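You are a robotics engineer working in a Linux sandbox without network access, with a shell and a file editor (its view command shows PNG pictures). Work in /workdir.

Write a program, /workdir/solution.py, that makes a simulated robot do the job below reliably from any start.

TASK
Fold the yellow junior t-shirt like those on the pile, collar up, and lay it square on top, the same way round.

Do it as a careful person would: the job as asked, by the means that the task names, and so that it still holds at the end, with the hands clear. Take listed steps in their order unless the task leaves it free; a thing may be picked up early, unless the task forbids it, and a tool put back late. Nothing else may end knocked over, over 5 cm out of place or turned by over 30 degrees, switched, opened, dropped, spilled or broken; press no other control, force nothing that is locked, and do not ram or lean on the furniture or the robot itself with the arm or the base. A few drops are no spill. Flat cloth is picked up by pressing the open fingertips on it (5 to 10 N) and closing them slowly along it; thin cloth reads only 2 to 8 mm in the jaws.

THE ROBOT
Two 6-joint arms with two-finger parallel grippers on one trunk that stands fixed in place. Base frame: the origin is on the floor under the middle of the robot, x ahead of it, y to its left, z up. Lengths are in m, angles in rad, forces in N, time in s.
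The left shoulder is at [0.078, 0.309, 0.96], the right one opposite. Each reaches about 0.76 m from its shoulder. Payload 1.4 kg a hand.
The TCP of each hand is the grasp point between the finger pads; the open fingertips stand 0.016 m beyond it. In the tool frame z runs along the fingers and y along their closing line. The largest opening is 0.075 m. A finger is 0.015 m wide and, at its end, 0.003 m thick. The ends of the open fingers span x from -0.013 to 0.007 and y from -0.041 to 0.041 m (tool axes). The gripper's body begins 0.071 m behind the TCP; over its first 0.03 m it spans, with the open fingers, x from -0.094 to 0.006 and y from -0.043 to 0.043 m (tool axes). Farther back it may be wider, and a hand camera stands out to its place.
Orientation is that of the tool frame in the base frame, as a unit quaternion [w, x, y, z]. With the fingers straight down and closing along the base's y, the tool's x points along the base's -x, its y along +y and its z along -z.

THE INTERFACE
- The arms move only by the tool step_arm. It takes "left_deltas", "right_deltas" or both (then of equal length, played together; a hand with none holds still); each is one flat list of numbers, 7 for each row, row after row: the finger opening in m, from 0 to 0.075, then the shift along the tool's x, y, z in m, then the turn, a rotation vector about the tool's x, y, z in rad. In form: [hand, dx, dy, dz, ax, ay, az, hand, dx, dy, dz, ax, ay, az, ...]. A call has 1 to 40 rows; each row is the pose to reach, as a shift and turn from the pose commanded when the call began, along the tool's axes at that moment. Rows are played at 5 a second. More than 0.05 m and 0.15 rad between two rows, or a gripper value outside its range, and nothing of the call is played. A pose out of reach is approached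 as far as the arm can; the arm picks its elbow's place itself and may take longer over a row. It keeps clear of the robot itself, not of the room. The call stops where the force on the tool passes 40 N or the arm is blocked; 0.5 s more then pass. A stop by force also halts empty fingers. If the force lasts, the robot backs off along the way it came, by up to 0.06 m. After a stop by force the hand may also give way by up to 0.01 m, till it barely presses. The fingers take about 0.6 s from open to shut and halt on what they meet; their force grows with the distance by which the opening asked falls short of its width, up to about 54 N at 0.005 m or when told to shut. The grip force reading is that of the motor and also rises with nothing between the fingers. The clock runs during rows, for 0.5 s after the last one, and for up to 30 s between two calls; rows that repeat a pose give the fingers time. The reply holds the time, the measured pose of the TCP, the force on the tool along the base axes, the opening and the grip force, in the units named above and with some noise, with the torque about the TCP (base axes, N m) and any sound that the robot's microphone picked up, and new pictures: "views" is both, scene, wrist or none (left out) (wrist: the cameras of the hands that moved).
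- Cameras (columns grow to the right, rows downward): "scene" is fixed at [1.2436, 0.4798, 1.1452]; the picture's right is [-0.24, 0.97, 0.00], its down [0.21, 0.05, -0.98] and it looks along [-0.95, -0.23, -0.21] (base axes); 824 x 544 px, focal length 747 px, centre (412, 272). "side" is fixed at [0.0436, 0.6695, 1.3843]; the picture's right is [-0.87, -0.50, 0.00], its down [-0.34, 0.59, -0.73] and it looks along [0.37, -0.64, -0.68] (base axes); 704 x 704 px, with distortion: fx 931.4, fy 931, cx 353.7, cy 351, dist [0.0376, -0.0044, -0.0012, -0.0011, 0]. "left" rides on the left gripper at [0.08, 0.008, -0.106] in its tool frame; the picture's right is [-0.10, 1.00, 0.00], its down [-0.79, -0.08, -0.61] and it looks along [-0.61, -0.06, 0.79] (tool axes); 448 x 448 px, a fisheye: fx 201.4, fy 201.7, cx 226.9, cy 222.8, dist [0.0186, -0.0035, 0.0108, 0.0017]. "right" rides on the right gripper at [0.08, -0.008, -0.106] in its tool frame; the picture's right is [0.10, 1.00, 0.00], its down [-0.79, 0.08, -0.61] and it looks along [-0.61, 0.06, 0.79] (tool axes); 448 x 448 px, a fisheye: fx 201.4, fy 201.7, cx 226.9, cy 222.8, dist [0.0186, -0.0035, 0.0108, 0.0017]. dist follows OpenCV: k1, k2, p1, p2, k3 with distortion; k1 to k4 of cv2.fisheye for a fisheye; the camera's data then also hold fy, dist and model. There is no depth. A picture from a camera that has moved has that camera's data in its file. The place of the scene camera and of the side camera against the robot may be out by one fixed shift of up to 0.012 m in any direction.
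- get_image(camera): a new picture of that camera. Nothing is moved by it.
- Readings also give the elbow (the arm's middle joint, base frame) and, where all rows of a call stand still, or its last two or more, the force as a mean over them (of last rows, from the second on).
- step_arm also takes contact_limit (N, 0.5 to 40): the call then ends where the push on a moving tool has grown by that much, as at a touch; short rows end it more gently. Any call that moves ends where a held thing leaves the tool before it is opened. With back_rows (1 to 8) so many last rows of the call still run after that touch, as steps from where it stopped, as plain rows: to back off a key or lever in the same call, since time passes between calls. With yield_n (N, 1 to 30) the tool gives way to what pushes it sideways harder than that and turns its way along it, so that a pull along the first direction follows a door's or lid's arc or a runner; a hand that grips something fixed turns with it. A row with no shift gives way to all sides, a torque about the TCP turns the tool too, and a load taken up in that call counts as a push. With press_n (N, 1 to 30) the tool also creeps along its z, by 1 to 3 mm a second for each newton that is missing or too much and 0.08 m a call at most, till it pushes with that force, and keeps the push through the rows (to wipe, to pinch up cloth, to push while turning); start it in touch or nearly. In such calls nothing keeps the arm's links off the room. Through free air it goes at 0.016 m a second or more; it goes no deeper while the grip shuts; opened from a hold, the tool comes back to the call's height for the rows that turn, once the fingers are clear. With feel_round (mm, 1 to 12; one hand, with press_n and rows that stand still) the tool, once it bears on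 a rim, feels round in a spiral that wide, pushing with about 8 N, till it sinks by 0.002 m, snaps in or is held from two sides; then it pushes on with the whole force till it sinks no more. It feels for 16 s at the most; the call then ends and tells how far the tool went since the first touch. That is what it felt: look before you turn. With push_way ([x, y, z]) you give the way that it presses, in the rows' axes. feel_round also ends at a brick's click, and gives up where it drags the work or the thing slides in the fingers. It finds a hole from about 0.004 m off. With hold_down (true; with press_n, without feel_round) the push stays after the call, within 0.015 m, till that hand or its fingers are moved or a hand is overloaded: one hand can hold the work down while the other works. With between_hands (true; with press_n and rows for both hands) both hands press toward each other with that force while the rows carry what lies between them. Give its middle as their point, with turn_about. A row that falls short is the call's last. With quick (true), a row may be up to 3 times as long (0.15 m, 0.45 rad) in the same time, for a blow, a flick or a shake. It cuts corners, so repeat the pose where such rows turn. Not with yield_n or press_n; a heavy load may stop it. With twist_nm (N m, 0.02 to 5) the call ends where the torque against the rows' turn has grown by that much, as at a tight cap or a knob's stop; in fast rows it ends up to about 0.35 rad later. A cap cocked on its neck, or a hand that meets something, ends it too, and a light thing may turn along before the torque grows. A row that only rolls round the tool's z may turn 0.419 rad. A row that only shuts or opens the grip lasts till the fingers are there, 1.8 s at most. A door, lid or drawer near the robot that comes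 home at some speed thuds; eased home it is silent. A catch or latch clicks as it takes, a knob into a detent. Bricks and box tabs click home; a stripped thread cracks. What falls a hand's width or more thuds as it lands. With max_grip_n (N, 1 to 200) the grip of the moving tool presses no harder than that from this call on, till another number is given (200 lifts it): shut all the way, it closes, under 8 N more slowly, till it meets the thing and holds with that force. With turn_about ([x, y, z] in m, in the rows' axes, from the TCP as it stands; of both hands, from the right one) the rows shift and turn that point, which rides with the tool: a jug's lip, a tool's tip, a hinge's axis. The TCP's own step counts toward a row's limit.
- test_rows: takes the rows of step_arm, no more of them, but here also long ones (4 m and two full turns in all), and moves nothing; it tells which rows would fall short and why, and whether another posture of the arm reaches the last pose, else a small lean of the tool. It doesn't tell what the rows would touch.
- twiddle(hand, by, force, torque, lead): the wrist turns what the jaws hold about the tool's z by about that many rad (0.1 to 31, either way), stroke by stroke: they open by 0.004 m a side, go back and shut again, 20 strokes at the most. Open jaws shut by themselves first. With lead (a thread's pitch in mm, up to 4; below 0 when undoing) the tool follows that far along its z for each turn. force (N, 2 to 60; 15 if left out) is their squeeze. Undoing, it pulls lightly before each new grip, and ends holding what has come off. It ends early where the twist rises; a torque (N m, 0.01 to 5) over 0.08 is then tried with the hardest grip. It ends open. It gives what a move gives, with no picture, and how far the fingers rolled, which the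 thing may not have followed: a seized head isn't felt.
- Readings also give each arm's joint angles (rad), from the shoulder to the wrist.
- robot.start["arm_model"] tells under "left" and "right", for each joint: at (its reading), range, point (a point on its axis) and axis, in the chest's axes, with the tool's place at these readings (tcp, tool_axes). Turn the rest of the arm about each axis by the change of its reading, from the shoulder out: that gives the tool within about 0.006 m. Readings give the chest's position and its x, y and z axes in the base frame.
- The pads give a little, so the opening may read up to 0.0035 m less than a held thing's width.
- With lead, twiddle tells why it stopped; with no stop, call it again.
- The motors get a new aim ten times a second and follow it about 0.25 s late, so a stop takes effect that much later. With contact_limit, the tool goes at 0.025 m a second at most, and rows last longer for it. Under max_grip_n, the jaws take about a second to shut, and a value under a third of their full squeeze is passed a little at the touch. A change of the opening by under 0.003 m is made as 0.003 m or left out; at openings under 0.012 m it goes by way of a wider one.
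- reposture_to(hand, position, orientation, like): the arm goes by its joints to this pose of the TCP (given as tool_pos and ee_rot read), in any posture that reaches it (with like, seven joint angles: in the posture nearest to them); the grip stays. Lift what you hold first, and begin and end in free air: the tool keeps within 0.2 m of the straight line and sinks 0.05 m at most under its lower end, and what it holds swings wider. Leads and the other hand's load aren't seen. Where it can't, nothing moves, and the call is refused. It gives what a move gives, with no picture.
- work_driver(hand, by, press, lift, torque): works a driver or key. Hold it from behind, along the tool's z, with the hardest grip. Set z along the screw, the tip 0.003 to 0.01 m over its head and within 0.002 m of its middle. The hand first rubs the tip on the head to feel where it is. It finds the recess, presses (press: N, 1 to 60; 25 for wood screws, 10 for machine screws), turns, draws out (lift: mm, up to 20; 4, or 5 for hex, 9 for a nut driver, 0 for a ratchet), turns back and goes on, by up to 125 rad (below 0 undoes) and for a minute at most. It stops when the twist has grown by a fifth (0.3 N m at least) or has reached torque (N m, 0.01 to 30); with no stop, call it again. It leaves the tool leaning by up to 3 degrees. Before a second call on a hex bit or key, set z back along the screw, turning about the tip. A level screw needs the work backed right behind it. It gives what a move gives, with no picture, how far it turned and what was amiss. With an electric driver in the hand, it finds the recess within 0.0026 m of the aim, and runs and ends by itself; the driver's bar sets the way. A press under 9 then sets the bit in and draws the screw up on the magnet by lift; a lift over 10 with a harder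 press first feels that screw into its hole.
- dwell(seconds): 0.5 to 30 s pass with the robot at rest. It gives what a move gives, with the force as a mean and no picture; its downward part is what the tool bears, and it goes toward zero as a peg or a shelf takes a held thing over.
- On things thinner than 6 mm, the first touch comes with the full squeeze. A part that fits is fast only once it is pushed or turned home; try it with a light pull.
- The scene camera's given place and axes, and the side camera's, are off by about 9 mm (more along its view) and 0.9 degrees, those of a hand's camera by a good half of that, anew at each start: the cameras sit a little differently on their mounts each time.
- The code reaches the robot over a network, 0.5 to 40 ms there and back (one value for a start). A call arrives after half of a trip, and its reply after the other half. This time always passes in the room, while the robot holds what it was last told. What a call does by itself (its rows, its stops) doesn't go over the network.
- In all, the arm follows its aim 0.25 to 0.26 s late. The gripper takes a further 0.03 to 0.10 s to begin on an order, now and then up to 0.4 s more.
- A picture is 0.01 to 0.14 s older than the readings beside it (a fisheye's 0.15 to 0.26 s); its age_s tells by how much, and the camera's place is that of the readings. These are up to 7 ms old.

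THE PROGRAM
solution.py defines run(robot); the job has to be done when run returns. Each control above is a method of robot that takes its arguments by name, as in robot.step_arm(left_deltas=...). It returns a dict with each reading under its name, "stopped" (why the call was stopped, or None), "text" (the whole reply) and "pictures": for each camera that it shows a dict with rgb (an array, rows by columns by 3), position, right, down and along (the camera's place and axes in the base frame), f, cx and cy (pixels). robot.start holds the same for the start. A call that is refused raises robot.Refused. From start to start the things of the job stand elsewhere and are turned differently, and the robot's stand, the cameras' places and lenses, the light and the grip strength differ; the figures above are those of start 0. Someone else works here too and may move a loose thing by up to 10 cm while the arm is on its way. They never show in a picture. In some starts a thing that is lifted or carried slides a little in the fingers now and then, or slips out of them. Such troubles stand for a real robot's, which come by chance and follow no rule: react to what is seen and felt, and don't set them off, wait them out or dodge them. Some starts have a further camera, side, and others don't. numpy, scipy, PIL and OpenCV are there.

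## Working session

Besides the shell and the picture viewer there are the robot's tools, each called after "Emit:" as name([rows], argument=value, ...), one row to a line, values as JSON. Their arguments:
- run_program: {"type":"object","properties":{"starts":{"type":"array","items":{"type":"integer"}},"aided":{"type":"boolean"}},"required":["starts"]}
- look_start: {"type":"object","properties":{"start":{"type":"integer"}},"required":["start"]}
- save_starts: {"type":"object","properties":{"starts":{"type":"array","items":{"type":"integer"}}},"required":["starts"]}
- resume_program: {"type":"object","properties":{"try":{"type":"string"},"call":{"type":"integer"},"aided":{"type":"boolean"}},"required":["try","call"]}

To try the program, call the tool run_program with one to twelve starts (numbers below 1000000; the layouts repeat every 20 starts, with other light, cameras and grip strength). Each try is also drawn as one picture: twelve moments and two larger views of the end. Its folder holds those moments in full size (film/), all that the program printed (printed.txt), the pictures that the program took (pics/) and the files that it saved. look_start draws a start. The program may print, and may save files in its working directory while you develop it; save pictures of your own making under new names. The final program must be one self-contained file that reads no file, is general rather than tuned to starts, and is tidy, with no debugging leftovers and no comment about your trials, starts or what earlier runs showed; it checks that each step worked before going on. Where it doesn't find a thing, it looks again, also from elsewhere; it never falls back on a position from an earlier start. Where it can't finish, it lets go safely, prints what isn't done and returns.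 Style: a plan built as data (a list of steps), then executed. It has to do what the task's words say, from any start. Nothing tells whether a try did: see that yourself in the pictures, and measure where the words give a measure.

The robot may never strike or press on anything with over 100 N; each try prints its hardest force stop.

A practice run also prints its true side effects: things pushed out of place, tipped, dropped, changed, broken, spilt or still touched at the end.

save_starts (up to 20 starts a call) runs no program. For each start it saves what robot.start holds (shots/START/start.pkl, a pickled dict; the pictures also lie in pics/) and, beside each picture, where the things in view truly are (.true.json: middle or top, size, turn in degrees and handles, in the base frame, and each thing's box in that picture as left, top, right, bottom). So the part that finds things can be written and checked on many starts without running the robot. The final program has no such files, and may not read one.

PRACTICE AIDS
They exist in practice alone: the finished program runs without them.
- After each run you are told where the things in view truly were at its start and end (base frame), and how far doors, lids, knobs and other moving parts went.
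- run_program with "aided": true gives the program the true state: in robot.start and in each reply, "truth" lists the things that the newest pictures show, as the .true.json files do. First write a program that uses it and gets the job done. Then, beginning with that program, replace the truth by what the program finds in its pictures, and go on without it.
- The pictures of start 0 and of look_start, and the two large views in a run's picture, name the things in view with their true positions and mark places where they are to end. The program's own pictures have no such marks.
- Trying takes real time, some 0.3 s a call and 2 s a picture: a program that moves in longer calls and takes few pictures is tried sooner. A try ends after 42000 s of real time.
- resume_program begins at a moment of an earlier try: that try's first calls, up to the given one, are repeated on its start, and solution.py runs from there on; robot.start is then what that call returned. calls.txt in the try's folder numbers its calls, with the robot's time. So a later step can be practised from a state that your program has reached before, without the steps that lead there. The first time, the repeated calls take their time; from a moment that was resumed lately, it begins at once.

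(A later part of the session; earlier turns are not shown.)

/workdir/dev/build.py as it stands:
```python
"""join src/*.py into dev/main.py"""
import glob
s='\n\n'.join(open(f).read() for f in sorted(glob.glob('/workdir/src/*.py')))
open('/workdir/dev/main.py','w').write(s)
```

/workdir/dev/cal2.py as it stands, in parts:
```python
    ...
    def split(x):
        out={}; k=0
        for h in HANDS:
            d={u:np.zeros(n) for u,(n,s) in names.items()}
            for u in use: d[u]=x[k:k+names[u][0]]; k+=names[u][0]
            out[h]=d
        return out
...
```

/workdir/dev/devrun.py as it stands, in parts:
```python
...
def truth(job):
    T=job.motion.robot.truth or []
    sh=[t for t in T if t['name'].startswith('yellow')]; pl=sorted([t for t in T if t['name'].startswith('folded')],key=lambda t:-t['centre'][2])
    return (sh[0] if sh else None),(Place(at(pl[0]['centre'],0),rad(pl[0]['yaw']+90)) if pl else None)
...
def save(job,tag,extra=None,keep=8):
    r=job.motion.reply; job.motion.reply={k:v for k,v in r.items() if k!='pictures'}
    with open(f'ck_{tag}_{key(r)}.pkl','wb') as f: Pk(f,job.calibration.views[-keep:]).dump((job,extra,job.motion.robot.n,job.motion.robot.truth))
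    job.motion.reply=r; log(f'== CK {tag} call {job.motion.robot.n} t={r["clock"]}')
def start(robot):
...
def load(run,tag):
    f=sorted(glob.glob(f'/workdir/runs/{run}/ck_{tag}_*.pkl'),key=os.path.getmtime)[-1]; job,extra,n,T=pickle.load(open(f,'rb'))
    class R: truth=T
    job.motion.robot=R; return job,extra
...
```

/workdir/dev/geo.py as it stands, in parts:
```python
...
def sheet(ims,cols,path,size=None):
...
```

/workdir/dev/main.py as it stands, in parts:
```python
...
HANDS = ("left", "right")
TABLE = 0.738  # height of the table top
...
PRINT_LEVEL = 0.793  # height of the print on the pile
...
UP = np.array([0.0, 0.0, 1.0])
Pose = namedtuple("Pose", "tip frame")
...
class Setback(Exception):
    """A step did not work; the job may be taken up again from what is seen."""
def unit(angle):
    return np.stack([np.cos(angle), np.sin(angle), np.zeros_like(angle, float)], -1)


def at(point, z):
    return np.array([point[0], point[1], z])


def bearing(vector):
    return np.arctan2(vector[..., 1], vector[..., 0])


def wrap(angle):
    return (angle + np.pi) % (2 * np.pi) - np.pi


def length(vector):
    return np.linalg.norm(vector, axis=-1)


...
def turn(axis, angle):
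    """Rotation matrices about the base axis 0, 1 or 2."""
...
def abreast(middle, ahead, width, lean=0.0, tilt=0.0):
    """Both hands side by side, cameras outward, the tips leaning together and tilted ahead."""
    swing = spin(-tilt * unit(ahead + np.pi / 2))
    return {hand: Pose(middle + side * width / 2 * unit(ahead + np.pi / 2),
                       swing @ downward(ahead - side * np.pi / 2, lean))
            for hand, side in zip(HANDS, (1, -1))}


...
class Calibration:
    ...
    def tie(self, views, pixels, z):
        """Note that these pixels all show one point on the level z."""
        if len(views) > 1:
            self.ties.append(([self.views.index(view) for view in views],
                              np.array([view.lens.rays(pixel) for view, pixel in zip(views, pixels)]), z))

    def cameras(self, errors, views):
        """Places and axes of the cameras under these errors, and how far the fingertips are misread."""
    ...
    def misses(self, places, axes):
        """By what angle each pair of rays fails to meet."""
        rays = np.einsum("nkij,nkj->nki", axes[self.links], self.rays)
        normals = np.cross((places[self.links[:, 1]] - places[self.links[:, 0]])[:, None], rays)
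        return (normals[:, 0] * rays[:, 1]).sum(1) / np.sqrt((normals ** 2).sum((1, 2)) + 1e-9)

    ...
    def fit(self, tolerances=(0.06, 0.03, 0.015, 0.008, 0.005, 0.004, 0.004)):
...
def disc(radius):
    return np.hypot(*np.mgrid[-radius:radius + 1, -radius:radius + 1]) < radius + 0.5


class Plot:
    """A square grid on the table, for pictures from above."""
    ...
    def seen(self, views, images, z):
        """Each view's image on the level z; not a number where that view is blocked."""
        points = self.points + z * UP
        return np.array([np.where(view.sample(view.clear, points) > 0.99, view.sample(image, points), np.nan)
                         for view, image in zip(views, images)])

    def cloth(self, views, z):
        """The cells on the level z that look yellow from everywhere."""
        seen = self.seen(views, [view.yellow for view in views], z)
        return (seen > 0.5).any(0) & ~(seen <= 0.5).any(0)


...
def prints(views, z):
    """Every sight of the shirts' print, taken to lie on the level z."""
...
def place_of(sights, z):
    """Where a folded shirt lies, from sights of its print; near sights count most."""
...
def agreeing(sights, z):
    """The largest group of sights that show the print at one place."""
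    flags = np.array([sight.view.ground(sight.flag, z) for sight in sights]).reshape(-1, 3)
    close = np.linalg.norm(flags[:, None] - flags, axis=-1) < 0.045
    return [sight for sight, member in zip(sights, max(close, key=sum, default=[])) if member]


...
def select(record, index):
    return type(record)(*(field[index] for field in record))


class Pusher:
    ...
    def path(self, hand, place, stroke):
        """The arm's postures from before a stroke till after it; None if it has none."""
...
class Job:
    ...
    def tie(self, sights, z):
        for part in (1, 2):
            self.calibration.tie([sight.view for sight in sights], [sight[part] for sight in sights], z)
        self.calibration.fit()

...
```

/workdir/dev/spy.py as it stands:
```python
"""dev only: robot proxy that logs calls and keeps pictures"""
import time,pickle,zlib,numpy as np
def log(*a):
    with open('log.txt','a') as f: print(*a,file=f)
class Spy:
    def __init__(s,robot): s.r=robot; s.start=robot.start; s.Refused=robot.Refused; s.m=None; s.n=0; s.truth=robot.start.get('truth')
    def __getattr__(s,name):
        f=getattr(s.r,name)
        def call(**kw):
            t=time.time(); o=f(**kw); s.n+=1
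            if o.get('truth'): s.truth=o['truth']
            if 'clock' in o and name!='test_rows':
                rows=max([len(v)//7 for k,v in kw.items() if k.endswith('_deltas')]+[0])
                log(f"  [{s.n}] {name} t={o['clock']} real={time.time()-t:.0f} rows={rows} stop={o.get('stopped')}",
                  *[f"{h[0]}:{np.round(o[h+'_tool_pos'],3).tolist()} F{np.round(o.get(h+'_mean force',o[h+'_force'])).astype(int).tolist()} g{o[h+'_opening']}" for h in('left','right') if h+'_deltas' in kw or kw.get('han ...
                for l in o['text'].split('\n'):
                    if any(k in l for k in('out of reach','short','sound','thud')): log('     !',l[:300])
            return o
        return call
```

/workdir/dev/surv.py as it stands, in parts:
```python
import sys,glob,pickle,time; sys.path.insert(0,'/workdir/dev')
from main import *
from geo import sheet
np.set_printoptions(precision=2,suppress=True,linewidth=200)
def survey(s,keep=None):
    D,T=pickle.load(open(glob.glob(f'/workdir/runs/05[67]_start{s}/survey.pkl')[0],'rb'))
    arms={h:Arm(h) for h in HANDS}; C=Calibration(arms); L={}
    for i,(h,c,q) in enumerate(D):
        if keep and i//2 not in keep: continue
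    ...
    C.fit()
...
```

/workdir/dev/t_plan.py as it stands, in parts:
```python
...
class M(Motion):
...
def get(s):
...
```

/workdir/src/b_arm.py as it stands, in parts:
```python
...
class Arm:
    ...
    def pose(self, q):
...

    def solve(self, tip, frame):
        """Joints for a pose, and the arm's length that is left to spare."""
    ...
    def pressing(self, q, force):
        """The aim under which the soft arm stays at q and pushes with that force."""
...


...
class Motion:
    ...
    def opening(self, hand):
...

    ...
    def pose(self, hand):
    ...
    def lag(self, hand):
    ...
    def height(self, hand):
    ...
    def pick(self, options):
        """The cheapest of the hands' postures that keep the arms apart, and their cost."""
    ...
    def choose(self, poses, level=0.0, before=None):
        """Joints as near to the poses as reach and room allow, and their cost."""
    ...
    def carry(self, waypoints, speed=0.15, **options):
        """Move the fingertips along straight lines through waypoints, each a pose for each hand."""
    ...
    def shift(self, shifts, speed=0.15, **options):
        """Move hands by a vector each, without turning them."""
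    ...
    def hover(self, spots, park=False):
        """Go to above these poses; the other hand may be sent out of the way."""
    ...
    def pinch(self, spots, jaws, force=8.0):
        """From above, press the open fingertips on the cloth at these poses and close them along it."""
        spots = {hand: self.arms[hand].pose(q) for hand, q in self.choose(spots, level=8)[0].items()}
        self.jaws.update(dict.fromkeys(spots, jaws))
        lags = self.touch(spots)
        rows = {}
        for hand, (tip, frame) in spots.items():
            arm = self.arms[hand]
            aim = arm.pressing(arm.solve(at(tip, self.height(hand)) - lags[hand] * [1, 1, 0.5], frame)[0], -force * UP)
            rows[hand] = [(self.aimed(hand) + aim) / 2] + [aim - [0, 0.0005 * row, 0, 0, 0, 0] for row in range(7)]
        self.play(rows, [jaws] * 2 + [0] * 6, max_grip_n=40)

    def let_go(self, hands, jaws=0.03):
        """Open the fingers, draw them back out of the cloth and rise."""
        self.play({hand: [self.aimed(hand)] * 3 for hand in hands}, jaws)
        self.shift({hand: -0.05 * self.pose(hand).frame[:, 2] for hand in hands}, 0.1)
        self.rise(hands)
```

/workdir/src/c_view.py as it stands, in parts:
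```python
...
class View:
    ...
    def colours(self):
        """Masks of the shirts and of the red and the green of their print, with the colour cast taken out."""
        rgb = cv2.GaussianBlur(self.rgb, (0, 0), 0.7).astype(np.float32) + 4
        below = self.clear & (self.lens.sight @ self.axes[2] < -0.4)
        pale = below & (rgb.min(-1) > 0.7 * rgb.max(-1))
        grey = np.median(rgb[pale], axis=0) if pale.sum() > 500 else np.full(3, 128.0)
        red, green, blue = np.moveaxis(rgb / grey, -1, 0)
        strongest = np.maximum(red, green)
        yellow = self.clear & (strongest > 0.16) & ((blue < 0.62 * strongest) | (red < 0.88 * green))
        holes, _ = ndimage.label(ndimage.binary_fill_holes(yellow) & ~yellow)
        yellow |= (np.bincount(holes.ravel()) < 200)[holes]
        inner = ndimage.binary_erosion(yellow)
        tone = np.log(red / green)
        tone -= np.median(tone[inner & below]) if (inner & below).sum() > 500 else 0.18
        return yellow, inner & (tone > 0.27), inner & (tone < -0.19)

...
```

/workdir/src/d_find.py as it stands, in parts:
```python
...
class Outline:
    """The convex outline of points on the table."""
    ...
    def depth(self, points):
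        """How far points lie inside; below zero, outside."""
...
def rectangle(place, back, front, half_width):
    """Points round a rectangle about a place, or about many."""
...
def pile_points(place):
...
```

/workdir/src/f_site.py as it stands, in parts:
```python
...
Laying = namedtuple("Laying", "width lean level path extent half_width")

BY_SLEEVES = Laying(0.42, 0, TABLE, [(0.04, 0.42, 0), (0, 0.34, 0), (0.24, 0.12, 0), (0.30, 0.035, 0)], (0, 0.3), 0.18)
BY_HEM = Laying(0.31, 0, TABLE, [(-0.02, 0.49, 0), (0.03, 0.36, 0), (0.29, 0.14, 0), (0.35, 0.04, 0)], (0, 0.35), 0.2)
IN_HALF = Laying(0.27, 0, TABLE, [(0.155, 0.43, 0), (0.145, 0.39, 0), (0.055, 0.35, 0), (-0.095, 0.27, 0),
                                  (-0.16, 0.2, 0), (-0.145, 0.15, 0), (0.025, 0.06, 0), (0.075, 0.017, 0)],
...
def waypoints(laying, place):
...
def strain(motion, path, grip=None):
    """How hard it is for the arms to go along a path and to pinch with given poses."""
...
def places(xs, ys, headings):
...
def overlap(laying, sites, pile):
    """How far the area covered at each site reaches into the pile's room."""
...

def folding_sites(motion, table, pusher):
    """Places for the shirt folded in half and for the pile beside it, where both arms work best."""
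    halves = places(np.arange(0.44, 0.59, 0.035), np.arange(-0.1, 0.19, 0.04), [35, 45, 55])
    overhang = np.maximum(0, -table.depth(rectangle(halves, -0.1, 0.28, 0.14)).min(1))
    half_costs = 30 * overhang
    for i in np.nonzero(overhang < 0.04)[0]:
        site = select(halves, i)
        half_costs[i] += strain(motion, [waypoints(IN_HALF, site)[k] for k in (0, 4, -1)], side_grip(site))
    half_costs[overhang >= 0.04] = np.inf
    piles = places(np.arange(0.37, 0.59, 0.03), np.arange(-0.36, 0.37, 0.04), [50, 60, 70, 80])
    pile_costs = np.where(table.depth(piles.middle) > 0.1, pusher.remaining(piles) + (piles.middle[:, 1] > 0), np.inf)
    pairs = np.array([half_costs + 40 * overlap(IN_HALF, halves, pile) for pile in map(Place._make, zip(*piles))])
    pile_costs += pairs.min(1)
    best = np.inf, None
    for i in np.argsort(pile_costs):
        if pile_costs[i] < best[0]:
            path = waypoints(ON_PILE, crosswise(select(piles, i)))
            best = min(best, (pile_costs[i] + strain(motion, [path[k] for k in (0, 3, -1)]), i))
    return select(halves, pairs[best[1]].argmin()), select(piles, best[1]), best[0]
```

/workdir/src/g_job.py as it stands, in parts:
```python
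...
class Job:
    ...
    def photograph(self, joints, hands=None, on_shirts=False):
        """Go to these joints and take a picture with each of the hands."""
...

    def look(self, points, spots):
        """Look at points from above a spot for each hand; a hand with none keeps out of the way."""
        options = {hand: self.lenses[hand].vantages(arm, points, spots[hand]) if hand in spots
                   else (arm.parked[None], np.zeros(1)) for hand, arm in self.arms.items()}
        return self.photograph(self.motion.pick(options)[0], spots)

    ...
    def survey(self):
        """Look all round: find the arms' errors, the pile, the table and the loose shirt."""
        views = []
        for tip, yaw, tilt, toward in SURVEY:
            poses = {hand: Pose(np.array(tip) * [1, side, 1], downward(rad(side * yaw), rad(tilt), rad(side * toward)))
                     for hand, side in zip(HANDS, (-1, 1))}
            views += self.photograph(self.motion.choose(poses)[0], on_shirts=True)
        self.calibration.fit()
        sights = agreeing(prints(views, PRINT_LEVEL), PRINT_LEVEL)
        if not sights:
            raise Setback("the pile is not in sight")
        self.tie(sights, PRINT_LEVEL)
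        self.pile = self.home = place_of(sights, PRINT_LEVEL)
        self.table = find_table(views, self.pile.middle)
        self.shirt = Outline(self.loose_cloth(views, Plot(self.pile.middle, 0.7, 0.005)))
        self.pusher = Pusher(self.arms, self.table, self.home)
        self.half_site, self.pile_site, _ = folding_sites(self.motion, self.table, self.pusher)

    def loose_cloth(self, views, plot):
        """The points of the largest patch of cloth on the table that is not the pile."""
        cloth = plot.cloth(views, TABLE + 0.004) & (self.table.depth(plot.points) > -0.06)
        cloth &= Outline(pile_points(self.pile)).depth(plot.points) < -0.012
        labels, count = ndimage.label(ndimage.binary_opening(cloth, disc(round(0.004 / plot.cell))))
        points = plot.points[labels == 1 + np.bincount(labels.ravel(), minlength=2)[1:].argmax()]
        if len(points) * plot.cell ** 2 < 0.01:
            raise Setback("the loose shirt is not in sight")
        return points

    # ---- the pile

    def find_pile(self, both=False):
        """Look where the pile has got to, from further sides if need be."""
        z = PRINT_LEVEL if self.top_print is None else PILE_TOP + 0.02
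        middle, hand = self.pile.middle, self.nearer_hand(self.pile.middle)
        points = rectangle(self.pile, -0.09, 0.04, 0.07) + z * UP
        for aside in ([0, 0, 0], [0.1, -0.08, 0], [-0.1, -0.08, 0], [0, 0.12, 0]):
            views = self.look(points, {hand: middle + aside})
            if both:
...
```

View /workdir/v/s.png

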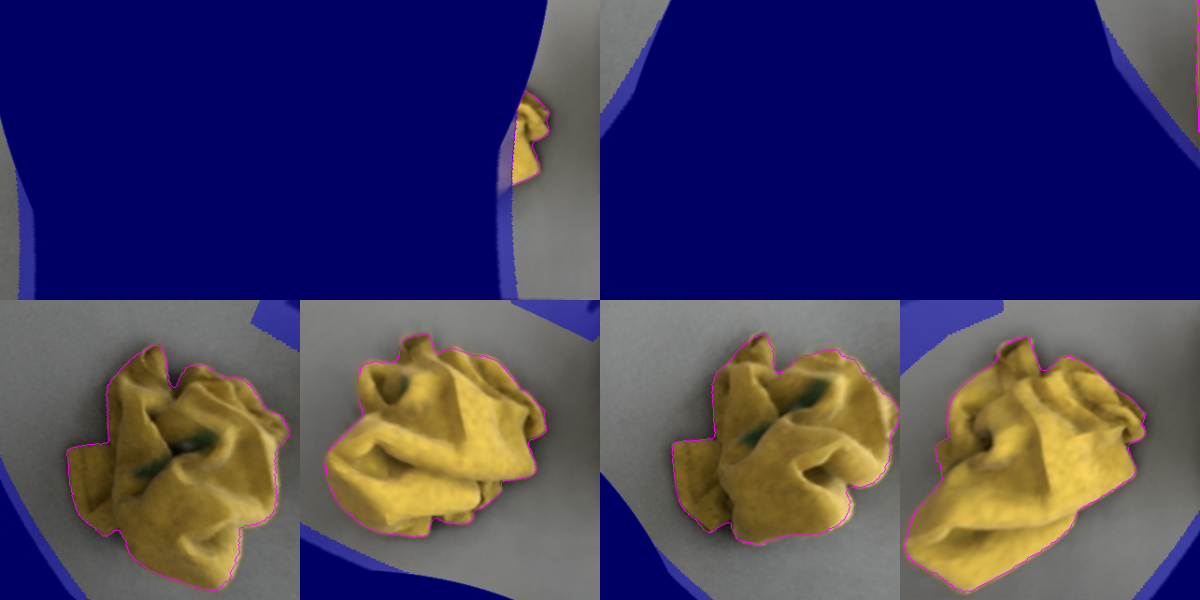

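```bash
cd /workdir; python3 - <<'EOF'
import re
p='src/c_view.py'; s=open(p).read()
s=s.replace("""        yellow = self.clear & (strongest > 0.16) & ((blue < 0.62 * strongest) | (red < 0.88 * green))
""","""        limit = np.where(rgb.max(-1) > 250, 0.85, 0.62)
        yellow = self.clear & (strongest > 0.16) & ((blue < limit * strongest) | (red < 0.88 * green))
""")
open(p,'w').write(s)
EOF
python3 dev/build.py
cat > dev/t_cuff.py <<'EOF'
from devrun import *
from geo import sheet
import surv
def contour(plot,cloth,step=.002):
    c=max(cv2.findContours(cloth.astype('u1'),cv2.RETR_EXTERNAL,cv2.CHAIN_APPROX_NONE)[0],key=len)[:,0]
    P=ndimage.gaussian_filter1d(plot.points[c[:,1],c[:,0]],1,axis=0,mode='wrap'); P=np.vstack([P,P[:1]])
    s=np.r_[0,np.cumsum(length(np.diff(P,axis=0)))]; t=np.arange(0,s[-1],step)
    z=np.interp(t,s,P[:,0]+1j*P[:,1])
    return z if (z.conj()*np.roll(z,-1)).imag.sum()>0 else z[::-1]
def corners(z,before,after,step=.002):
    k=np.arange(-round(before/step),round(after/step)+1); T=np.where(k<0,k,1j*k)*step
    Z=z[(np.arange(len(z))[:,None]+k)%len(z)]; m=Z.mean(1); r=((Z-m[:,None])*(T-T.mean()).conj()).sum(1); r/=abs(r)
    tip=m-r*T.mean(); rms=np.sqrt((abs(Z-tip[:,None]-r[:,None]*T)**2).mean(1))
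    return tip,np.angle(r),rms
ims=[]
for s in map(int,sys.argv[2:]):
    if sys.argv[1]=='c':
        job,_=load(f'058_start{s}','heap'); sh,pl=truth(job); V=job.calibration.views[-8:]
        for v in V: v.yellow=v.colours()[0]
    else:
        C,sh,pl=surv.survey(s); V=C.views
    c=np.array(sh['centre']); oc=np.array(sh['own_corners']); d=bearing(oc[3]-oc[2])
    plot=Plot(c,.2,.001); cloth=ndimage.binary_fill_holes(plot.cloth(V,TABLE+.004)); lab,_=ndimage.label(ndimage.binary_opening(cloth,disc(3))); cloth=lab==lab[200,200]
    z=contour(plot,cloth)
    tip,a,rms=[np.concatenate(x) for x in zip(corners(z,.036,.06),corners(z,.06,.036))]
    i=rms.argmin(); nxt=rms[abs(tip-tip[i])>.04].min(); p=np.array([tip[i].real,tip[i].imag,0]); a=a[i]
    far=z[abs(z-tip[i]).argmax()]; far=np.array([far.real,far.imag,0])
    loc=lambda x:np.round(1000*((x*[1,1,0])@turn(2,a))[:2])
    print(s,i//len(z),'angle-d %.0f'%np.degrees(wrap(a-d)),'s1',loc(oc[3]-p),'s0',loc(oc[2]-p),'far',loc(far-p),'rms %.1f next %.1f'%(rms[i]*1000,nxt*1000),flush=True)
    im=np.zeros(cloth.shape+(3,),'u1'); im[cloth]=(200,200,0)
    ij=lambda p:tuple(int(x) for x in ((np.array(p)-plot.points[0,0])[:2]/.001)[::-1])
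    cv2.line(im,ij(p),ij(p-.04*unit(a)),(255,0,255),2); cv2.line(im,ij(p),ij(p+.04*unit(a+np.pi/2)),(255,0,255),2)
    for q,col in((oc[2],(255,0,0)),(oc[3],(0,0,255)),(far,(0,255,0))): cv2.circle(im,ij(q),4,col,-1)
    ims.append(im[::-1,::-1][50:-50,50:-50])
sheet(ims,5,'/workdir/v/s.png',240)
EOF
rm -f v/s.png; cd dev; python3 t_cuff.py c 16 13 18 2 7 1 10 19; cp ../v/s.png ../v/a.png; time python3 t_cuff.py s $(seq 0 19)
```

```text
16 0 angle-d -58 s1 [-36. 122.] s0 [-133.  -32.] far [-152.  146.] rms 2.0 next 2.2
13 0 angle-d -148 s1 [-169.  123.] s0 [-15.  25.] far [-208.   87.] rms 1.7 next 2.0
18 0 angle-d -3 s1 [-11.  -2.] s0 [-194.  -11.] far [-207.   -8.] rms 1.0 next 1.5
2 0 angle-d -4 s1 [-7.  7.] s0 [-190.   -6.] far [-201.    5.] rms 1.0 next 2.1
7 0 angle-d -2 s1 [-12.   3.] s0 [-195.   -4.] far [-211.   -0.] rms 0.9 next 2.7
1 0 angle-d -142 s1 [-158.  133.] s0 [-14.  20.] far [-204.  107.] rms 1.2 next 3.6
10 0 angle-d -3 s1 [11. -1.] s0 [-172.  -10.] far [-188.  -11.] rms 0.9 next 2.0
19 0 angle-d -141 s1 [-152.  132.] s0 [-9. 16.] far [-191.  114.] rms 1.7 next 2.6
0 0 angle-d 8 s1 [-18.   5.] s0 [-199.   31.] far [-215.   33.] rms 1.8 next 2.1
1 0 angle-d -2 s1 [-12.   1.] s0 [-195.   -5.] far [-215.   -1.] rms 1.0 next 2.4
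2 0 angle-d -3 s1 [-5.  3.] s0 [-188.   -5.] far [-202.    3.] rms 1.0 next 1.7
3 0 angle-d 2 s1 [-8. -7.] s0 [-191.   -1.] far [-208.    8.] rms 1.2 next 2.6
4 0 angle-d -2 s1 [-14.   0.] s0 [-198.   -5.] far [-209.    4.] rms 0.9 next 2.7
5 0 angle-d -1 s1 [-13.   6.] s0 [-196.    4.] far [-215.    9.] rms 1.4 next 2.6
6 0 angle-d -2 s1 [-12.  -1.] s0 [-195.   -7.] far [-213.    4.] rms 1.0 next 2.5
7 0 angle-d 0 s1 [-1. -0.] s0 [-185.    1.] far [-202.   -1.] rms 0.9 next 2.5
8 0 angle-d -1 s1 [-13.   4.] s0 [-196.    2.] far [-212.    4.] rms 1.3 next 1.7
9 0 angle-d -3 s1 [-7.  1.] s0 [-191.   -7.] far [-207.   -1.] rms 0.8 next 1.9
10 1 angle-d 117 s1 [-96.  20.] s0 [-14. 184.] far [-81. 187.] rms 1.8 next 2.0
11 0 angle-d 3 s1 [-13.   1.] s0 [-196.   10.] far [-213.   16.] rms 1.2 next 1.9
12 0 angle-d -1 s1 [-7. -0.] s0 [-190.   -4.] far [-208.    4.] rms 1.6 next 2.3
13 0 angle-d -2 s1 [-11.  -3.] s0 [-194.   -8.] far [-215.    1.] rms 1.3 next 2.3
14 0 angle-d -1 s1 [-2. -2.] s0 [-186.   -5.] far [-202.    4.] rms 1.3 next 2.5
15 0 angle-d -1 s1 [-3.  4.] s0 [-187.    0.] far [-205.    4.] rms 1.1 next 2.5
16 0 angle-d -3 s1 [-15.   7.] s0 [-198.   -1.] far [-214.    7.] rms 2.1 next 2.2
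17 0 angle-d -2 s1 [-13.   2.] s0 [-195.   -3.] far [-214.    2.] rms 1.2 next 2.7
18 0 angle-d -1 s1 [-12.  -3.] s0 [-195.   -6.] far [-208.   -9.] rms 0.9 next 2.2
19 0 angle-d -5 s1 [-14.   4.] s0 [-197.  -10.] far [-213.   -6.] rms 1.1 next 2.2
real	0m35.487s
user	1m1.105s
sys	0m2.021s
```

```bash
cd /workdir; cat > dev/t_cuff.py <<'EOF'
from devrun import *
from geo import sheet
import surv
Corner=namedtuple("Corner","point edge out weight view")
def rim(plot,cloth,step=.002):
    cells=max(cv2.findContours(cloth.astype('u1'),cv2.RETR_EXTERNAL,cv2.CHAIN_APPROX_NONE)[0],key=len)[:,0]
    P=ndimage.gaussian_filter1d(plot.points[cells[:,1],cells[:,0]]@[1,1j,0],1,mode='wrap'); P=np.r_[P,P[0]]
    s=np.r_[0,np.cumsum(abs(np.diff(P)))]
    return np.interp(np.arange(0,s[-1],step),s,P)
def right_angles(z,step=.002):
    out=[]
    for z,sense in((z,1j),(z[::-1],-1j)):
        k=np.arange(-32,20); T=np.where(k<0,k,sense*k)*step
        Z=z[(np.arange(len(z))[:,None]+k)%len(z)]; m=Z.mean(1); r=((Z-m[:,None])*(T-T.mean()).conj()).sum(1); r/=abs(r)
        tip=m-r*T.mean(); rms=np.sqrt((abs(Z-tip[:,None]-r[:,None]*T)**2).mean(1))
        for i in np.nonzero((rms==ndimage.minimum_filter1d(rms,21,mode='wrap'))&(rms<.003))[0]: out.append((tip[i],-r[i],-sense*r[i],rms[i]))
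    return out
ims=[]
for s in map(int,sys.argv[2:]):
    if sys.argv[1]=='c':
        job,_=load(f'058_start{s}','heap'); sh,pl=truth(job); V=job.calibration.views[-8:]
        for v in V: v.yellow=v.colours()[0]
    else:
        C,sh,pl=surv.survey(s); V=C.views
    c=np.array(sh['centre']); oc=np.array(sh['own_corners']); d=bearing(oc[3]-oc[2])
    plot=Plot(c,.22,.001); seen=plot.seen(V,[v.yellow for v in V],TABLE+.004)>.5
    cloth=ndimage.binary_fill_holes(plot.cloth(V,TABLE+.004)); lab,_=ndimage.label(ndimage.binary_opening(cloth,disc(3))); cloth=lab==lab[220,220]
    z=rim(plot,cloth); area=(z.conj()*np.roll(z,-1)).imag.sum(); F=[]
    for v,m in zip(V,seen):
        if (m&cloth).sum()>3000:
            F+=[f for f in right_angles(rim(plot,m)) if abs(f[0]-z).min()<.018]
    tip,edge,out,rms=map(np.array,zip(*F)); w=1/(1+(rms/.0012)**2)
    same=(abs(tip[:,None]-tip)<.02)&(abs(edge[:,None]-edge)<.3)&(abs(out[:,None]-out)<.3); sc=same@w; i=sc.argmax(); nxt=np.r_[sc[~same[i]],0].max()
    t,e,o=(np.average(x,weights=same[i]*w) for x in(tip,edge,out)); a=np.angle(o); p=np.array([t.real,t.imag,0])
    far=z[abs(z-t).argmax()]; far=np.array([far.real,far.imag,0])
    loc=lambda x:np.round(1000*((x*[1,1,0])@turn(2,a))[:2])
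    print(s,'%.2f'%area,'edge %.0f angle-d %.0f'%(np.degrees(np.angle(e/o)),np.degrees(wrap(a-d))),'s1',loc(oc[3]-p),'s0',loc(oc[2]-p),'far',loc(far-p),'score %.1f (%d) next %.1f'%(sc[i],same[i].sum(),nxt),flush=True)
EOF
cd dev; python3 t_cuff.py c 16 13 18 2 7 1 10 19;  python3 t_cuff.py s $(seq 0 19)
```

```text
16 0.05 edge 90 angle-d -3 s1 [-19.   8.] s0 [-201.   -1.] far [-215.   20.] score 1.0 (2) next 0.6
13 0.05 edge 90 angle-d -3 s1 [-12.   3.] s0 [-195.   -5.] far [-218.    6.] score 1.8 (4) next 0.6
18 0.05 edge 90 angle-d -1 s1 [-15.  -0.] s0 [-198.   -5.] far [-211.   -1.] score 1.6 (3) next 0.5
2 0.05 edge 90 angle-d -2 s1 [-13.  10.] s0 [-196.    3.] far [-207.   14.] score 1.2 (2) next 0.3
7 0.05 edge 90 angle-d -3 s1 [-14.   4.] s0 [-197.   -5.] far [-214.   -2.] score 1.2 (3) next 0.4
1 0.05 edge 90 angle-d -1 s1 [-21.  13.] s0 [-205.   10.] far [-225.   15.] score 1.2 (2) next 0.6
10 0.04 edge 90 angle-d -3 s1 [9. 2.] s0 [-174.   -9.] far [-190.  -10.] score 1.0 (2) next 0.2
19 0.05 edge 90 angle-d -2 s1 [-18.  12.] s0 [-201.    6.] far [-216.   15.] score 1.2 (2) next 0.9
0 0.05 edge 90 angle-d -2 s1 [-17.   5.] s0 [-200.   -3.] far [-216.   -4.] score 1.0 (2) next 0.5
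1 0.05 edge 90 angle-d -1 s1 [-14.   3.] s0 [-197.   -1.] far [-218.    3.] score 1.2 (2) next 0.7
2 0.05 edge 90 angle-d -1 s1 [-13.   6.] s0 [-196.    3.] far [-210.   12.] score 1.4 (3) next 0.2
3 0.05 edge 90 angle-d -1 s1 [-8.  3.] s0 [-191.    1.] far [-208.   12.] score 1.0 (2) next 0.3
4 0.05 edge 90 angle-d -2 s1 [-16.   3.] s0 [-200.   -4.] far [-211.    4.] score 1.5 (3) next 0.2
5 0.05 edge 90 angle-d -0 s1 [-14.   7.] s0 [-197.    7.] far [-216.   13.] score 0.8 (2) next 0.1
6 0.05 edge 90 angle-d -2 s1 [-14.   3.] s0 [-198.   -3.] far [-216.    8.] score 2.2 (4) next 0.5
7 0.05 edge 90 angle-d -2 s1 [-6.  2.] s0 [-189.   -4.] far [-206.   -7.] score 1.4 (3) next 0.6
8 0.05 edge 90 angle-d -2 s1 [-16.   7.] s0 [-199.    2.] far [-215.    4.] score 1.4 (3) next 0.8
9 0.05 edge 90 angle-d -3 s1 [-11.   0.] s0 [-195.  -10.] far [-211.   -4.] score 0.6 (1) next 0.2
10 0.05 edge 90 angle-d -49 s1 [ 81. 156.] s0 [-39.  18.] far [  5. 198.] score 0.8 (1) next 0.5
11 0.05 edge 90 angle-d -0 s1 [-19.   3.] s0 [-202.    3.] far [-220.    8.] score 1.0 (2) next 0.6
12 0.05 edge 90 angle-d -1 s1 [-13.   3.] s0 [-196.    0.] far [-213.   16.] score 1.0 (2) next 0.8
13 0.05 edge 90 angle-d -1 s1 [-14.   3.] s0 [-197.   -2.] far [-218.    8.] score 2.5 (5) next 0.4
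14 0.05 edge 90 angle-d -1 s1 [-10.   2.] s0 [-194.   -2.] far [-211.    7.] score 1.1 (3) next 0.5
15 0.05 edge 90 angle-d -0 s1 [-10.   5.] s0 [-194.    5.] far [-212.    9.] score 1.6 (3) next 0.6
16 0.06 edge 90 angle-d -3 s1 [-16.   9.] s0 [-198.   -1.] far [-214.    6.] score 0.6 (1) next 0.2
17 0.05 edge 90 angle-d -2 s1 [-14.   3.] s0 [-197.   -3.] far [-215.    1.] score 0.7 (2) next 0.2
18 0.05 edge 90 angle-d -2 s1 [-14.  -1.] s0 [-197.   -8.] far [-210.  -10.] score 2.1 (4) next 0.5
19 0.05 edge 90 angle-d -145 s1 [-162.  127.] s0 [-11.  23.] far [-206.   94.] score 0.7 (4) next 0.7
```

```bash
cd /workdir; grep -h "^pile\|^heap" runs/058_start10/log.txt; cat > /tmp/a.py <<'EOF'
import sys; sys.path.insert(0,'/workdir/dev')
from devrun import *
import surv
for s in (10,7,14):
    C,sh,pl=surv.survey(s); S=agreeing(prints(C.views,PRINT_LEVEL),PRINT_LEVEL); print(s,sh['centre'],sh['own_corners'],pl['centre'],P(place_of(S,PRINT_LEVEL)),len(C.links))
    for h in HANDS: print(h,np.degrees(C.arms[h].errors[:15]).round(1),C.arms[h].errors[15:],C.fingertips[h][1])
job,_=load('058_start10','heap'); print(truth(job)[0])
for h in HANDS: print(h,np.degrees(job.arms[h].errors[:15]).round(1),job.arms[h].errors[15:],job.calibration.fingertips[h][1])
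EOF
python3 /tmp/a.py
```

```text
pile (0.435 -0.309 -3) true (0.430 -0.311 -2) A (0.440 0.020 45) B (0.435 -0.320 80)
heap [ 0.377 -0.039  0.   ] [0.37, -0.038, 0.77]
10 [0.37, -0.038, 0.77] [[0.334, -0.039, 0.742], [0.374, -0.062, 0.742], [0.405, -0.123, 0.741], [0.371, 0.057, 0.741]] [0.43, -0.311, 0.792] (0.434 -0.309 -3) 693
left [-0.7  5.1 -6.5  8.1  1.7 -1.6  0.   0.3 -1.6  1.   0.8  0.  -0.5 -0.1 -0. ] [-0.  0. -0.] [-0.01 -0.14  0.99]
right [-0.3 -1.1  2.5 -1.5  0.4  5.1  0.   0.2 -1.2  0.4  1.5  0.   0.2 -0.3  0.1] [-0.  0.  0.] [-0.03 -0.12  0.99]
7 [0.558, 0.028, 0.77] [[0.527, 0.009, 0.742], [0.574, 0.01, 0.742], [0.632, -0.026, 0.741], [0.509, 0.11, 0.741]] [0.557, -0.33, 0.792] (0.560 -0.331 -14) 847
left [-0.1  3.2 -3.6  5.2  0.1 -0.4  0.   0.3 -1.6  0.5  0.5 -0.  -0.3  0.4  0. ] [-0.  0.  0.] [-0.01 -0.14  0.99]
right [ 0.8 -0.5  1.6 -0.1 -1.9  2.2  0.   0.2 -1.3  0.4  1.3  0.  -0.2  0.   0.2] [ 0.    0.   -0.01] [-0.02 -0.12  0.99]
14 [0.286, -0.206, 0.77] [[0.251, -0.215, 0.742], [0.297, -0.229, 0.742], [0.34, -0.281, 0.741], [0.265, -0.113, 0.741]] [0.291, -0.421, 0.792] (0.288 -0.420 13) 611
left [ 0.   1.2 -0.8  2.1 -0.3  2.1  0.   0.2 -1.4  0.6  0.7 -0.  -0.2 -0.   0.2] [ 0. -0.  0.] [ 0.03 -0.1   0.99]
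right [ 0.3  0.2  0.6  0.6 -1.   2.7  0.   0.2 -1.3  0.6  1.  -0.   0.5  0.3  0.3] [ 0. -0.  0.] [ 0.03 -0.09  1.  ]
{'name': 'yellow junior t-shirt', 'centre': [0.37, -0.038, 0.77], 'corners': [[0.376, 0.07, 0.745], [0.275, -0.018, 0.755], [0.407, -0.145, 0.75], [0.487, -0.024, 0.747]], 'top_z': 0.843, 'own_corners': [[0.334, -0.039, 0.742], [0.374, -0.062, 0.742], [0.405, -0.123, 0.741], [0.371, 0.057, 0.741]], 'lies_open': 0.2, 'neck': [0.434, -0.027, 0.741]}
left [-0.8  4.9 -6.2  7.8  1.8 -1.5  0.   0.2 -1.6  1.   0.8  0.  -0.4  0.1 -0. ] [-0. -0. -0.] [-0.01 -0.14  0.99]
right [-0.3 -0.9  2.2 -1.4  0.3  5.1  0.   0.3 -1.3  0.6  0.3  0.   0.1 -0.4  0.3] [-0.  0.  0.] [-0.03 -0.12  0.99]
```

```bash
cd /workdir; cat > /tmp/a.py <<'EOF'
import sys; sys.path.insert(0,'/workdir/dev')
from devrun import *
import surv
sys.argv=['','x']; exec(open('/workdir/dev/t_cuff.py').read().split('ims=[]')[0])
for s in (10,7,14,16):
  C,sh,pl=surv.survey(s); S=agreeing(prints(C.views,PRINT_LEVEL),PRINT_LEVEL)
  for it in range(2):
    print(s,'pile',[(x.view.hand[0]+str(C.views.index(x.view)//2),*np.round(1000*(place_of([x],PRINT_LEVEL).middle-pl['centre'])[:2]).astype(int).tolist()) for x in S])
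    c=np.array(sh['centre']); oc=np.array(sh['own_corners']); d=bearing(oc[3]-oc[2]); plot=Plot(c,.22,.001); V=C.views
    seen=plot.seen(V,[v.yellow for v in V],TABLE+.004)>.5; o=[]
    for k,(v,m) in enumerate(zip(V,seen)):
        if m.sum()>3000:
            for f in right_angles(rim(plot,m)):
                e=(f[0]-oc[3]@[1,1j,0])*np.exp(-1j*d)
                if abs(e)<.035: o.append((v.hand[0]+str(k//2),round(e.real*1000),round(e.imag*1000),round(f[3]*1000,1)))
    print('   cuff',o)
    for part in(1,2): C.tie([x.view for x in S],[x[part] for x in S],PRINT_LEVEL)
    C.fit()
  H=np.array([v.hand=='left' for v in C.views])[C.links]; r=C.misses(*C.cameras(np.concatenate([C.arms[h].errors for h in HANDS]),C.views)[:2])
  print('   links',[(int(m.sum()),int((abs(r[m])<.006).sum())) for m in (H.all(1),(~H).all(1),H[:,0]!=H[:,1])])
EOF
python3 /tmp/a.py
```

```text
10 pile [('r0', 5, 1), ('r1', 5, 2), ('r3', 4, 2), ('r4', 4, 2), ('r5', 4, 2)]
   cuff [('l0', 1, -3, np.float64(1.1))]
10 pile [('r0', 5, 1), ('r1', 5, 2), ('r3', 5, 2), ('r4', 5, 2), ('r5', 5, 2)]
   cuff [('l0', 2, -3, np.float64(1.2))]
   links [(109, 92), (452, 409), (132, 117)]
7 pile [('l0', 2, -20), ('r0', 2, -2), ('r1', 4, -2), ('r3', 3, -1), ('r4', 3, -1), ('r5', 3, 1), ('r6', 3, -1)]
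   cuff [('l0', 3, -5, np.float64(3.0)), ('l0', 8, -1, np.float64(1.3)), ('l3', 9, -2, np.float64(1.5)), ('l5', 1, -5, np.float64(1.2)), ('l6', 11, 31, np.float64(2.0))]
7 pile [('l0', 3, -4), ('r0', 2, -3), ('r1', 3, -3), ('r3', 3, -3), ('r4', 2, -3), ('r5', 2, -1), ('r6', 2, -3)]
   cuff [('l0', 10, -5, np.float64(1.4)), ('l3', 16, -10, np.float64(1.6)), ('l5', 5, -7, np.float64(1.2)), ('l6', 11, 24, np.float64(2.1))]
   links [(103, 93), (550, 487), (194, 139)]
14 pile [('r3', -2, 0), ('r4', -3, 2)]
   cuff [('l0', 5, -5, np.float64(2.8)), ('r0', 15, -4, np.float64(1.0)), ('l5', 3, 2, np.float64(1.8))]
14 pile [('r3', -2, 1), ('r4', -2, 1)]
   cuff [('l0', 4, -5, np.float64(2.9)), ('r0', 15, -4, np.float64(1.1)), ('l5', 3, 2, np.float64(1.7))]
   links [(120, 102), (271, 224), (220, 173)]
16 pile [('l0', 0, 3), ('r0', -3, -1), ('r1', -2, 0), ('r3', -2, 0), ('r4', -2, -1), ('r5', 3, 1), ('r6', -3, -1)]
   cuff [('l0', 15, -10, np.float64(1.0))]
16 pile [('l0', -4, 0), ('r0', -5, 0), ('r1', -4, 0), ('r3', -4, 0), ('r4', -4, -1), ('r5', -3, 1), ('r6', -4, 0)]
   cuff [('l0', 16, -8, np.float64(1.1))]
   links [(209, 165), (486, 432), (118, 91)]
```

```bash
cd /workdir
python3 - <<'EOF'
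p='src/d_find.py'; s=open(p).read()
s+='''

def rim(plot, cloth, step=0.002):
    """Evenly spaced points round the largest patch, anticlockwise, as complex numbers."""
    cells = max(cv2.findContours(cloth.astype(np.uint8), cv2.RETR_EXTERNAL, cv2.CHAIN_APPROX_NONE)[0], key=len)[:, 0]
    points = ndimage.gaussian_filter1d(plot.points[cells[:, 1], cells[:, 0]] @ [1, 1j, 0], 1, mode="wrap")
    points = np.r_[points, points[0]]
    way = np.r_[0, np.cumsum(abs(np.diff(points)))]
    return np.interp(np.arange(0, way[-1], step), way, points)


def flat(number):
    """The point or direction on the table that a complex number stands for."""
    return np.stack([number.real, number.imag, 0 * number.real], -1)


def right_angles(points, step=0.002):
    """Where a rim makes a clean right angle: the corner, the ways of its long and short leg, and the misfit."""
    found = []
    for points, left in ((points, 1j), (points[::-1], -1j)):
        offsets = np.arange(-32, 20)
        ideal = np.where(offsets < 0, 1, left) * offsets * step
        parts = points[(np.arange(len(points))[:, None] + offsets) % len(points)]
        ways = np.exp(1j * np.angle(parts @ (ideal - ideal.mean()).conj()))
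        corners = parts.mean(1) - ways * ideal.mean()
        misfits = np.sqrt((abs(parts - corners[:, None] - ways[:, None] * ideal) ** 2).mean(1))
        best = (misfits == ndimage.minimum_filter1d(misfits, 21, mode="wrap")) & (misfits < 0.003)
        found += zip(corners[best], -ways[best], left * ways[best], misfits[best])
    return found


class Shape:
    """The loose shirt as seen from above."""

    def __init__(self, views, middle, table, pile):
        self.plot = plot = Plot(middle, 0.4, 0.002)
        room = (table.depth(plot.points) > -0.06) & (Outline(pile_points(pile)).depth(plot.points) < -0.012)
        self.sights = plot.seen(views, [view.yellow for view in views], TABLE + 0.004) > 0.5
        labels, _ = ndimage.label(ndimage.binary_opening(plot.cloth(views, TABLE + 0.004) & room, disc(2)))
        self.cloth = ndimage.binary_fill_holes(labels == 1 + np.bincount(labels.ravel(), minlength=2)[1:].argmax())
        self.area = self.cloth.sum() * plot.cell ** 2
        if self.area < 0.01:
            raise Setback("the loose shirt is not in sight")
        self.rim = rim(plot, self.cloth)
        self.middle = plot.points[self.cloth].mean(0)

    def cuff(self):
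        """A corner that lies flat and looks square from most sides, and the ways of its long and short edge."""
        found = [angle for sight in self.sights if (sight & self.cloth).sum() > 700
                 for angle in right_angles(rim(self.plot, sight)) if abs(angle[0] - self.rim).min() < 0.018]
        if not found:
            return None
        corners, longs, shorts, misfits = map(np.array, zip(*found))
        votes = ((abs(corners[:, None] - corners) < 0.02) & (abs(longs[:, None] - longs) < 0.3)
                 & (abs(shorts[:, None] - shorts) < 0.3)) / (1 + (misfits / 0.0012) ** 2)
        return [flat(np.average(part, weights=max(votes, key=sum))) for part in (corners, longs, shorts)]

    def farthest(self, point):
        points = flat(self.rim)
        return points[length(points - point).argmax()]
'''
open(p,'w').write(s)

p='src/b_arm.py'; s=open(p).read()
s=s.replace("""            aim = arm.pressing(arm.solve(at(tip, self.height(hand)) - lags[hand] * [1, 1, 0.5], frame)[0], -force * UP)
""","""            tip = at(tip, min(self.height(hand), tip[2] + 0.008)) - lags[hand] * [1, 1, 0.5]
            aim = arm.pressing(arm.solve(tip, frame)[0], -force * UP)
""")
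s=s.replace("""    def let_go(self""","""    def width(self):
        \"\"\"How far apart the fingertips are meant to be, and by how much they fall short of it.\"\"\"
        across = self.pose("left").tip - self.pose("right").tip
        return length(across), (self.lag("right") - self.lag("left")) @ across / length(across)

    def let_go(self""")
open(p,'w').write(s)

p='src/f_site.py'; s=open(p).read()
s=s.replace('''BY_SLEEVES = Laying(0.42, 0, TABLE, [(0.04, 0.42, 0), (0, 0.34, 0), (0.24, 0.12, 0), (0.30, 0.035, 0)], (0, 0.3), 0.18)
BY_HEM = Laying(0.31, 0, TABLE, [(-0.02, 0.49, 0), (0.03, 0.36, 0), (0.29, 0.14, 0), (0.35, 0.04, 0)], (0, 0.35), 0.2)
''','''BY_SLEEVES = Laying(0.42, 10, TABLE, [(0.02, 0.44, 0), (-0.04, 0.34, 0), (0.25, 0.055, 0), (0.28, 0.03, 0)], (0, 0.3), 0.2)
BY_HEM = Laying(0.31, 10, TABLE, [(-0.03, 0.5, 0), (-0.03, 0.45, 0), (0.05, 0.35, 0), (0.31, 0.09, 0), (0.34, 0.04, 0)],
                (0, 0.36), 0.2)
''')
s=s.replace('''def folding_sites(''','''def cheapest(costs, further):
    """The index whose cost, with its further cost, is the least."""
    best = np.inf, None
    for i in np.argsort(costs):
        if costs[i] < best[0]:
            best = min(best, (costs[i] + further(i), i))
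    return best[1]


def spreading_site(motion, table, piles, laying, grip_width):
    """Where the shirt's trailing end is best laid, to be taken up there by both hands."""
    sites = places(np.arange(0.34, 0.56, 0.03), np.arange(-0.2, 0.33, 0.04), np.arange(-15, 61, 15))
    costs = 30 * np.maximum(0, -table.depth(rectangle(sites, -0.04, 0.15, 0.19)).min(1))
    costs += sum(40 * overlap(laying, sites, pile) for pile in piles)
    costs += 3 * (sites.middle[:, 0] - 0.34) + 4 * (sites.middle[:, 1] - 0.08) ** 2 + 0.3 * sites.heading ** 2

    def effort(i):
        site = select(sites, i)
        path = waypoints(laying, site)
        return strain(motion, [path[1], path[-1]], abreast(at(site.middle, TABLE), site.heading, grip_width, rad(10)))

    return select(sites, cheapest(costs, effort))


def folding_sites(''')
open(p,'w').write(s)

p='src/g_job.py'; s=open(p).read()
s=s.replace('''    def look(self, points, spots):
        """Look at points from above a spot for each hand; a hand with none keeps out of the way."""''','''    def look(self, points, spots, on_shirts=False):
        """Look at points from above a spot for each hand; a hand with none keeps out of the way."""''')
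s=s.replace("return self.photograph(self.motion.pick(options)[0], spots)","return self.photograph(self.motion.pick(options)[0], spots, on_shirts)")
s=s.replace('''        self.shirt = Outline(self.loose_cloth(views, Plot(self.pile.middle, 0.7, 0.005)))
''','''        self.middle = self.loose_cloth(views, Plot(self.pile.middle, 0.7, 0.005)).mean(0)
''')
s=s.replace('''    # ---- the pile
''','''    def find_shirt(self, reach, on_shirts=False):
        """Look at the loose shirt from four sides."""
        points = at(self.middle, TABLE) + np.vstack([reach * unit(np.arange(8) * np.pi / 4), np.zeros(3)])
        views = []
        for way in rad([45, 135]):
            views += self.look(points, {"left": self.middle + 0.14 * unit(way), "right": self.middle - 0.14 * unit(way)},
                               on_shirts)
        if on_shirts:
            self.calibration.fit()
        self.shirt = Shape(views, self.middle, self.table, self.pile)
        self.middle = self.shirt.middle

    # ---- the shirt

    def take(self, left, right, lean, jaws):
        """Pinch the cloth at two spots."""
        across = at(left - right, 0)
        spots = abreast(at((left + right) / 2, TABLE), bearing(across) - np.pi / 2, length(across), rad(lean))
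        self.motion.jaws.update(dict.fromkeys(HANDS, jaws))
        self.motion.hover(spots)
        self.motion.pinch(spots, jaws)
        self.motion.carry([{hand: Pose(tip + 0.04 * UP, frame) for hand, (tip, frame) in spots.items()}], 0.1)
        self.check_hold()
        return length(across)

    def check_hold(self):
        for hand in HANDS:
            if self.motion.opening(hand) < 0.0008:
                raise Setback(f"the {hand} hand holds no cloth")

    # ---- the pile
''')
open(p,'w').write(s)
EOF
python3 dev/build.py; cat > solution.py <<'EOF'
import sys; sys.path.insert(0,'/workdir/dev')
from devrun import *
def run(robot):
    job,_=start(robot); m=job.motion; job.survey(); job.find_pile(both=True); job.home=job.pile
    sh,pl=truth(job); log('pile',P(job.pile),P(pl))
    job.find_shirt(.12,True); sh,_=truth(job); oc=np.array(sh['own_corners'])
    c,e,i=job.shirt.cuff(); far=job.shirt.farthest(c); log('cuff-s1',(c-oc[3])@turn(2,bearing(-i)),'far-s0',(far-oc[2])@turn(2,bearing(-i)))
    save(job,'heap')
    a=c+.028*e+.012*i; b=far+.018*(c-far)/length(c-far)
    t=time.time(); site=spreading_site(m,job.table,[job.pile],BY_SLEEVES,.3); log('site',P(site),time.time()-t)
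    w=job.take(a,b,28,.05); robot.get_image(camera='scene')
    m.shift({h:.12*UP for h in HANDS})
    for w in np.r_[w+.04,np.arange(.28,.5,.02)]:
        m.carry([waypoints(BY_SLEEVES._replace(width=w),site)[0]]); log('   width %.3f short %.3f'%m.width())
        if m.width()[1]>.05: break
    robot.get_image(camera='scene'); save(job,'hang1')
    m.carry(waypoints(BY_SLEEVES._replace(width=w-.02),site)[1:]); job.check_hold(); m.let_go(HANDS)
    job.middle=site.middle+.14*unit(site.heading); job.find_shirt(.2); log(truth(job)[0]); save(job,'laid1',site)
EOF
python3 - <<'EOF'
import sys; sys.path.insert(0,'/workdir/dev')
from t_plan import *
for s in range(20):
    arms,T,pile,sh=get(s); m=M(arms); oc=np.array(sh['own_corners']); a,b=oc[3],oc[2]; ac=at(a-b,0)
    sp=abreast(at((a+b)/2,TABLE),bearing(ac)-np.pi/2,.19,rad(28)); t=time.time()
    s1=spreading_site(m,T,[pile],BY_SLEEVES,.3); s2=spreading_site(m,T,[pile],BY_HEM,.25)
    print(s,P(pile),a[:2],b[:2],'pinch cost %.2f'%m.choose(sp,level=8)[1],P(s1),P(s2),'%.1f'%(time.time()-t),flush=True)
EOF
```

```text
0 (0.54 0.17 55) [0.28 0.38] [0.46 0.34] pinch cost 15.49 (0.34 0.32 0) (0.37 0.28 -14) 3.9
1 (0.47 -0.47 7) [ 0.41 -0.1 ] [ 0.4  -0.28] pinch cost 0.00 (0.34 0.00 0) (0.34 0.12 -14) 1.9
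2 (0.44 -0.32 -24) [0.38 0.12] [ 0.44 -0.05] pinch cost 0.00 (0.34 0.04 0) (0.34 0.12 -14) 1.7
3 (0.51 -0.53 -12) [ 0.56 -0.07] [ 0.65 -0.23] pinch cost 0.90 (0.37 0.04 0) (0.34 0.00 0) 2.2
4 (0.69 -0.09 50) [0.39 0.15] [0.53 0.03] pinch cost 0.70 (0.34 0.20 0) (0.34 0.28 -14) 1.5
5 (0.47 -0.35 12) [ 0.42 -0.01] [ 0.46 -0.19] pinch cost 0.00 (0.34 0.00 0) (0.34 0.00 0) 1.4
6 (0.69 0.01 31) [0.4  0.18] [0.51 0.04] pinch cost 0.39 (0.34 0.32 -14) (0.34 0.32 -14) 1.4
7 (0.56 -0.33 -13) [0.51 0.11] [ 0.63 -0.03] pinch cost 1.69 (0.37 0.04 0) (0.37 0.04 0) 1.8
8 (0.55 -0.47 -25) [ 0.58 -0.07] [ 0.6  -0.25] pinch cost 0.38 (0.37 0.04 0) (0.37 0.04 0) 1.9
9 (0.39 -0.27 13) [0.35 0.06] [ 0.47 -0.08] pinch cost 0.00 (0.34 0.08 0) (0.34 0.12 -14) 1.4
10 (0.43 -0.31 -2) [0.37 0.06] [ 0.41 -0.12] pinch cost 0.00 (0.34 0.04 0) (0.34 0.12 -14) 1.4
11 (0.54 -0.44 31) [ 0.49 -0.07] [ 0.57 -0.23] pinch cost 0.11 (0.34 0.04 0) (0.34 0.00 0) 1.4
12 (0.48 -0.48 4) [ 0.41 -0.1 ] [ 0.48 -0.27] pinch cost 0.01 (0.34 0.04 0) (0.34 0.00 0) 1.5
13 (0.50 -0.15 -14) [0.56 0.24] [0.55 0.06] pinch cost 0.05 (0.37 0.20 0) (0.34 0.20 0) 2.2
14 (0.29 -0.42 13) [ 0.27 -0.11] [ 0.34 -0.28] pinch cost 0.03 (0.34 0.04 0) (0.34 0.12 -14) 2.2
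15 (0.39 -0.39 32) [ 0.29 -0.03] [ 0.37 -0.19] pinch cost 0.00 (0.34 0.04 0) (0.34 0.12 -14) 1.8
16 (0.48 -0.34 -4) [0.38 0.06] [ 0.47 -0.1 ] pinch cost 0.00 (0.34 0.00 0) (0.34 0.12 -14) 2.1
17 (0.47 -0.22 14) [0.35 0.07] [ 0.38 -0.11] pinch cost 0.00 (0.34 0.12 0) (0.34 0.20 -14) 1.8
18 (0.64 -0.13 71) [0.31 0.17] [0.45 0.05] pinch cost 0.15 (0.34 0.24 0) (0.34 0.32 -14) 2.5
19 (0.45 -0.47 -28) [ 0.54 -0.01] [ 0.53 -0.19] pinch cost 0.03 (0.34 0.00 0) (0.34 0.00 0) 1.9
```

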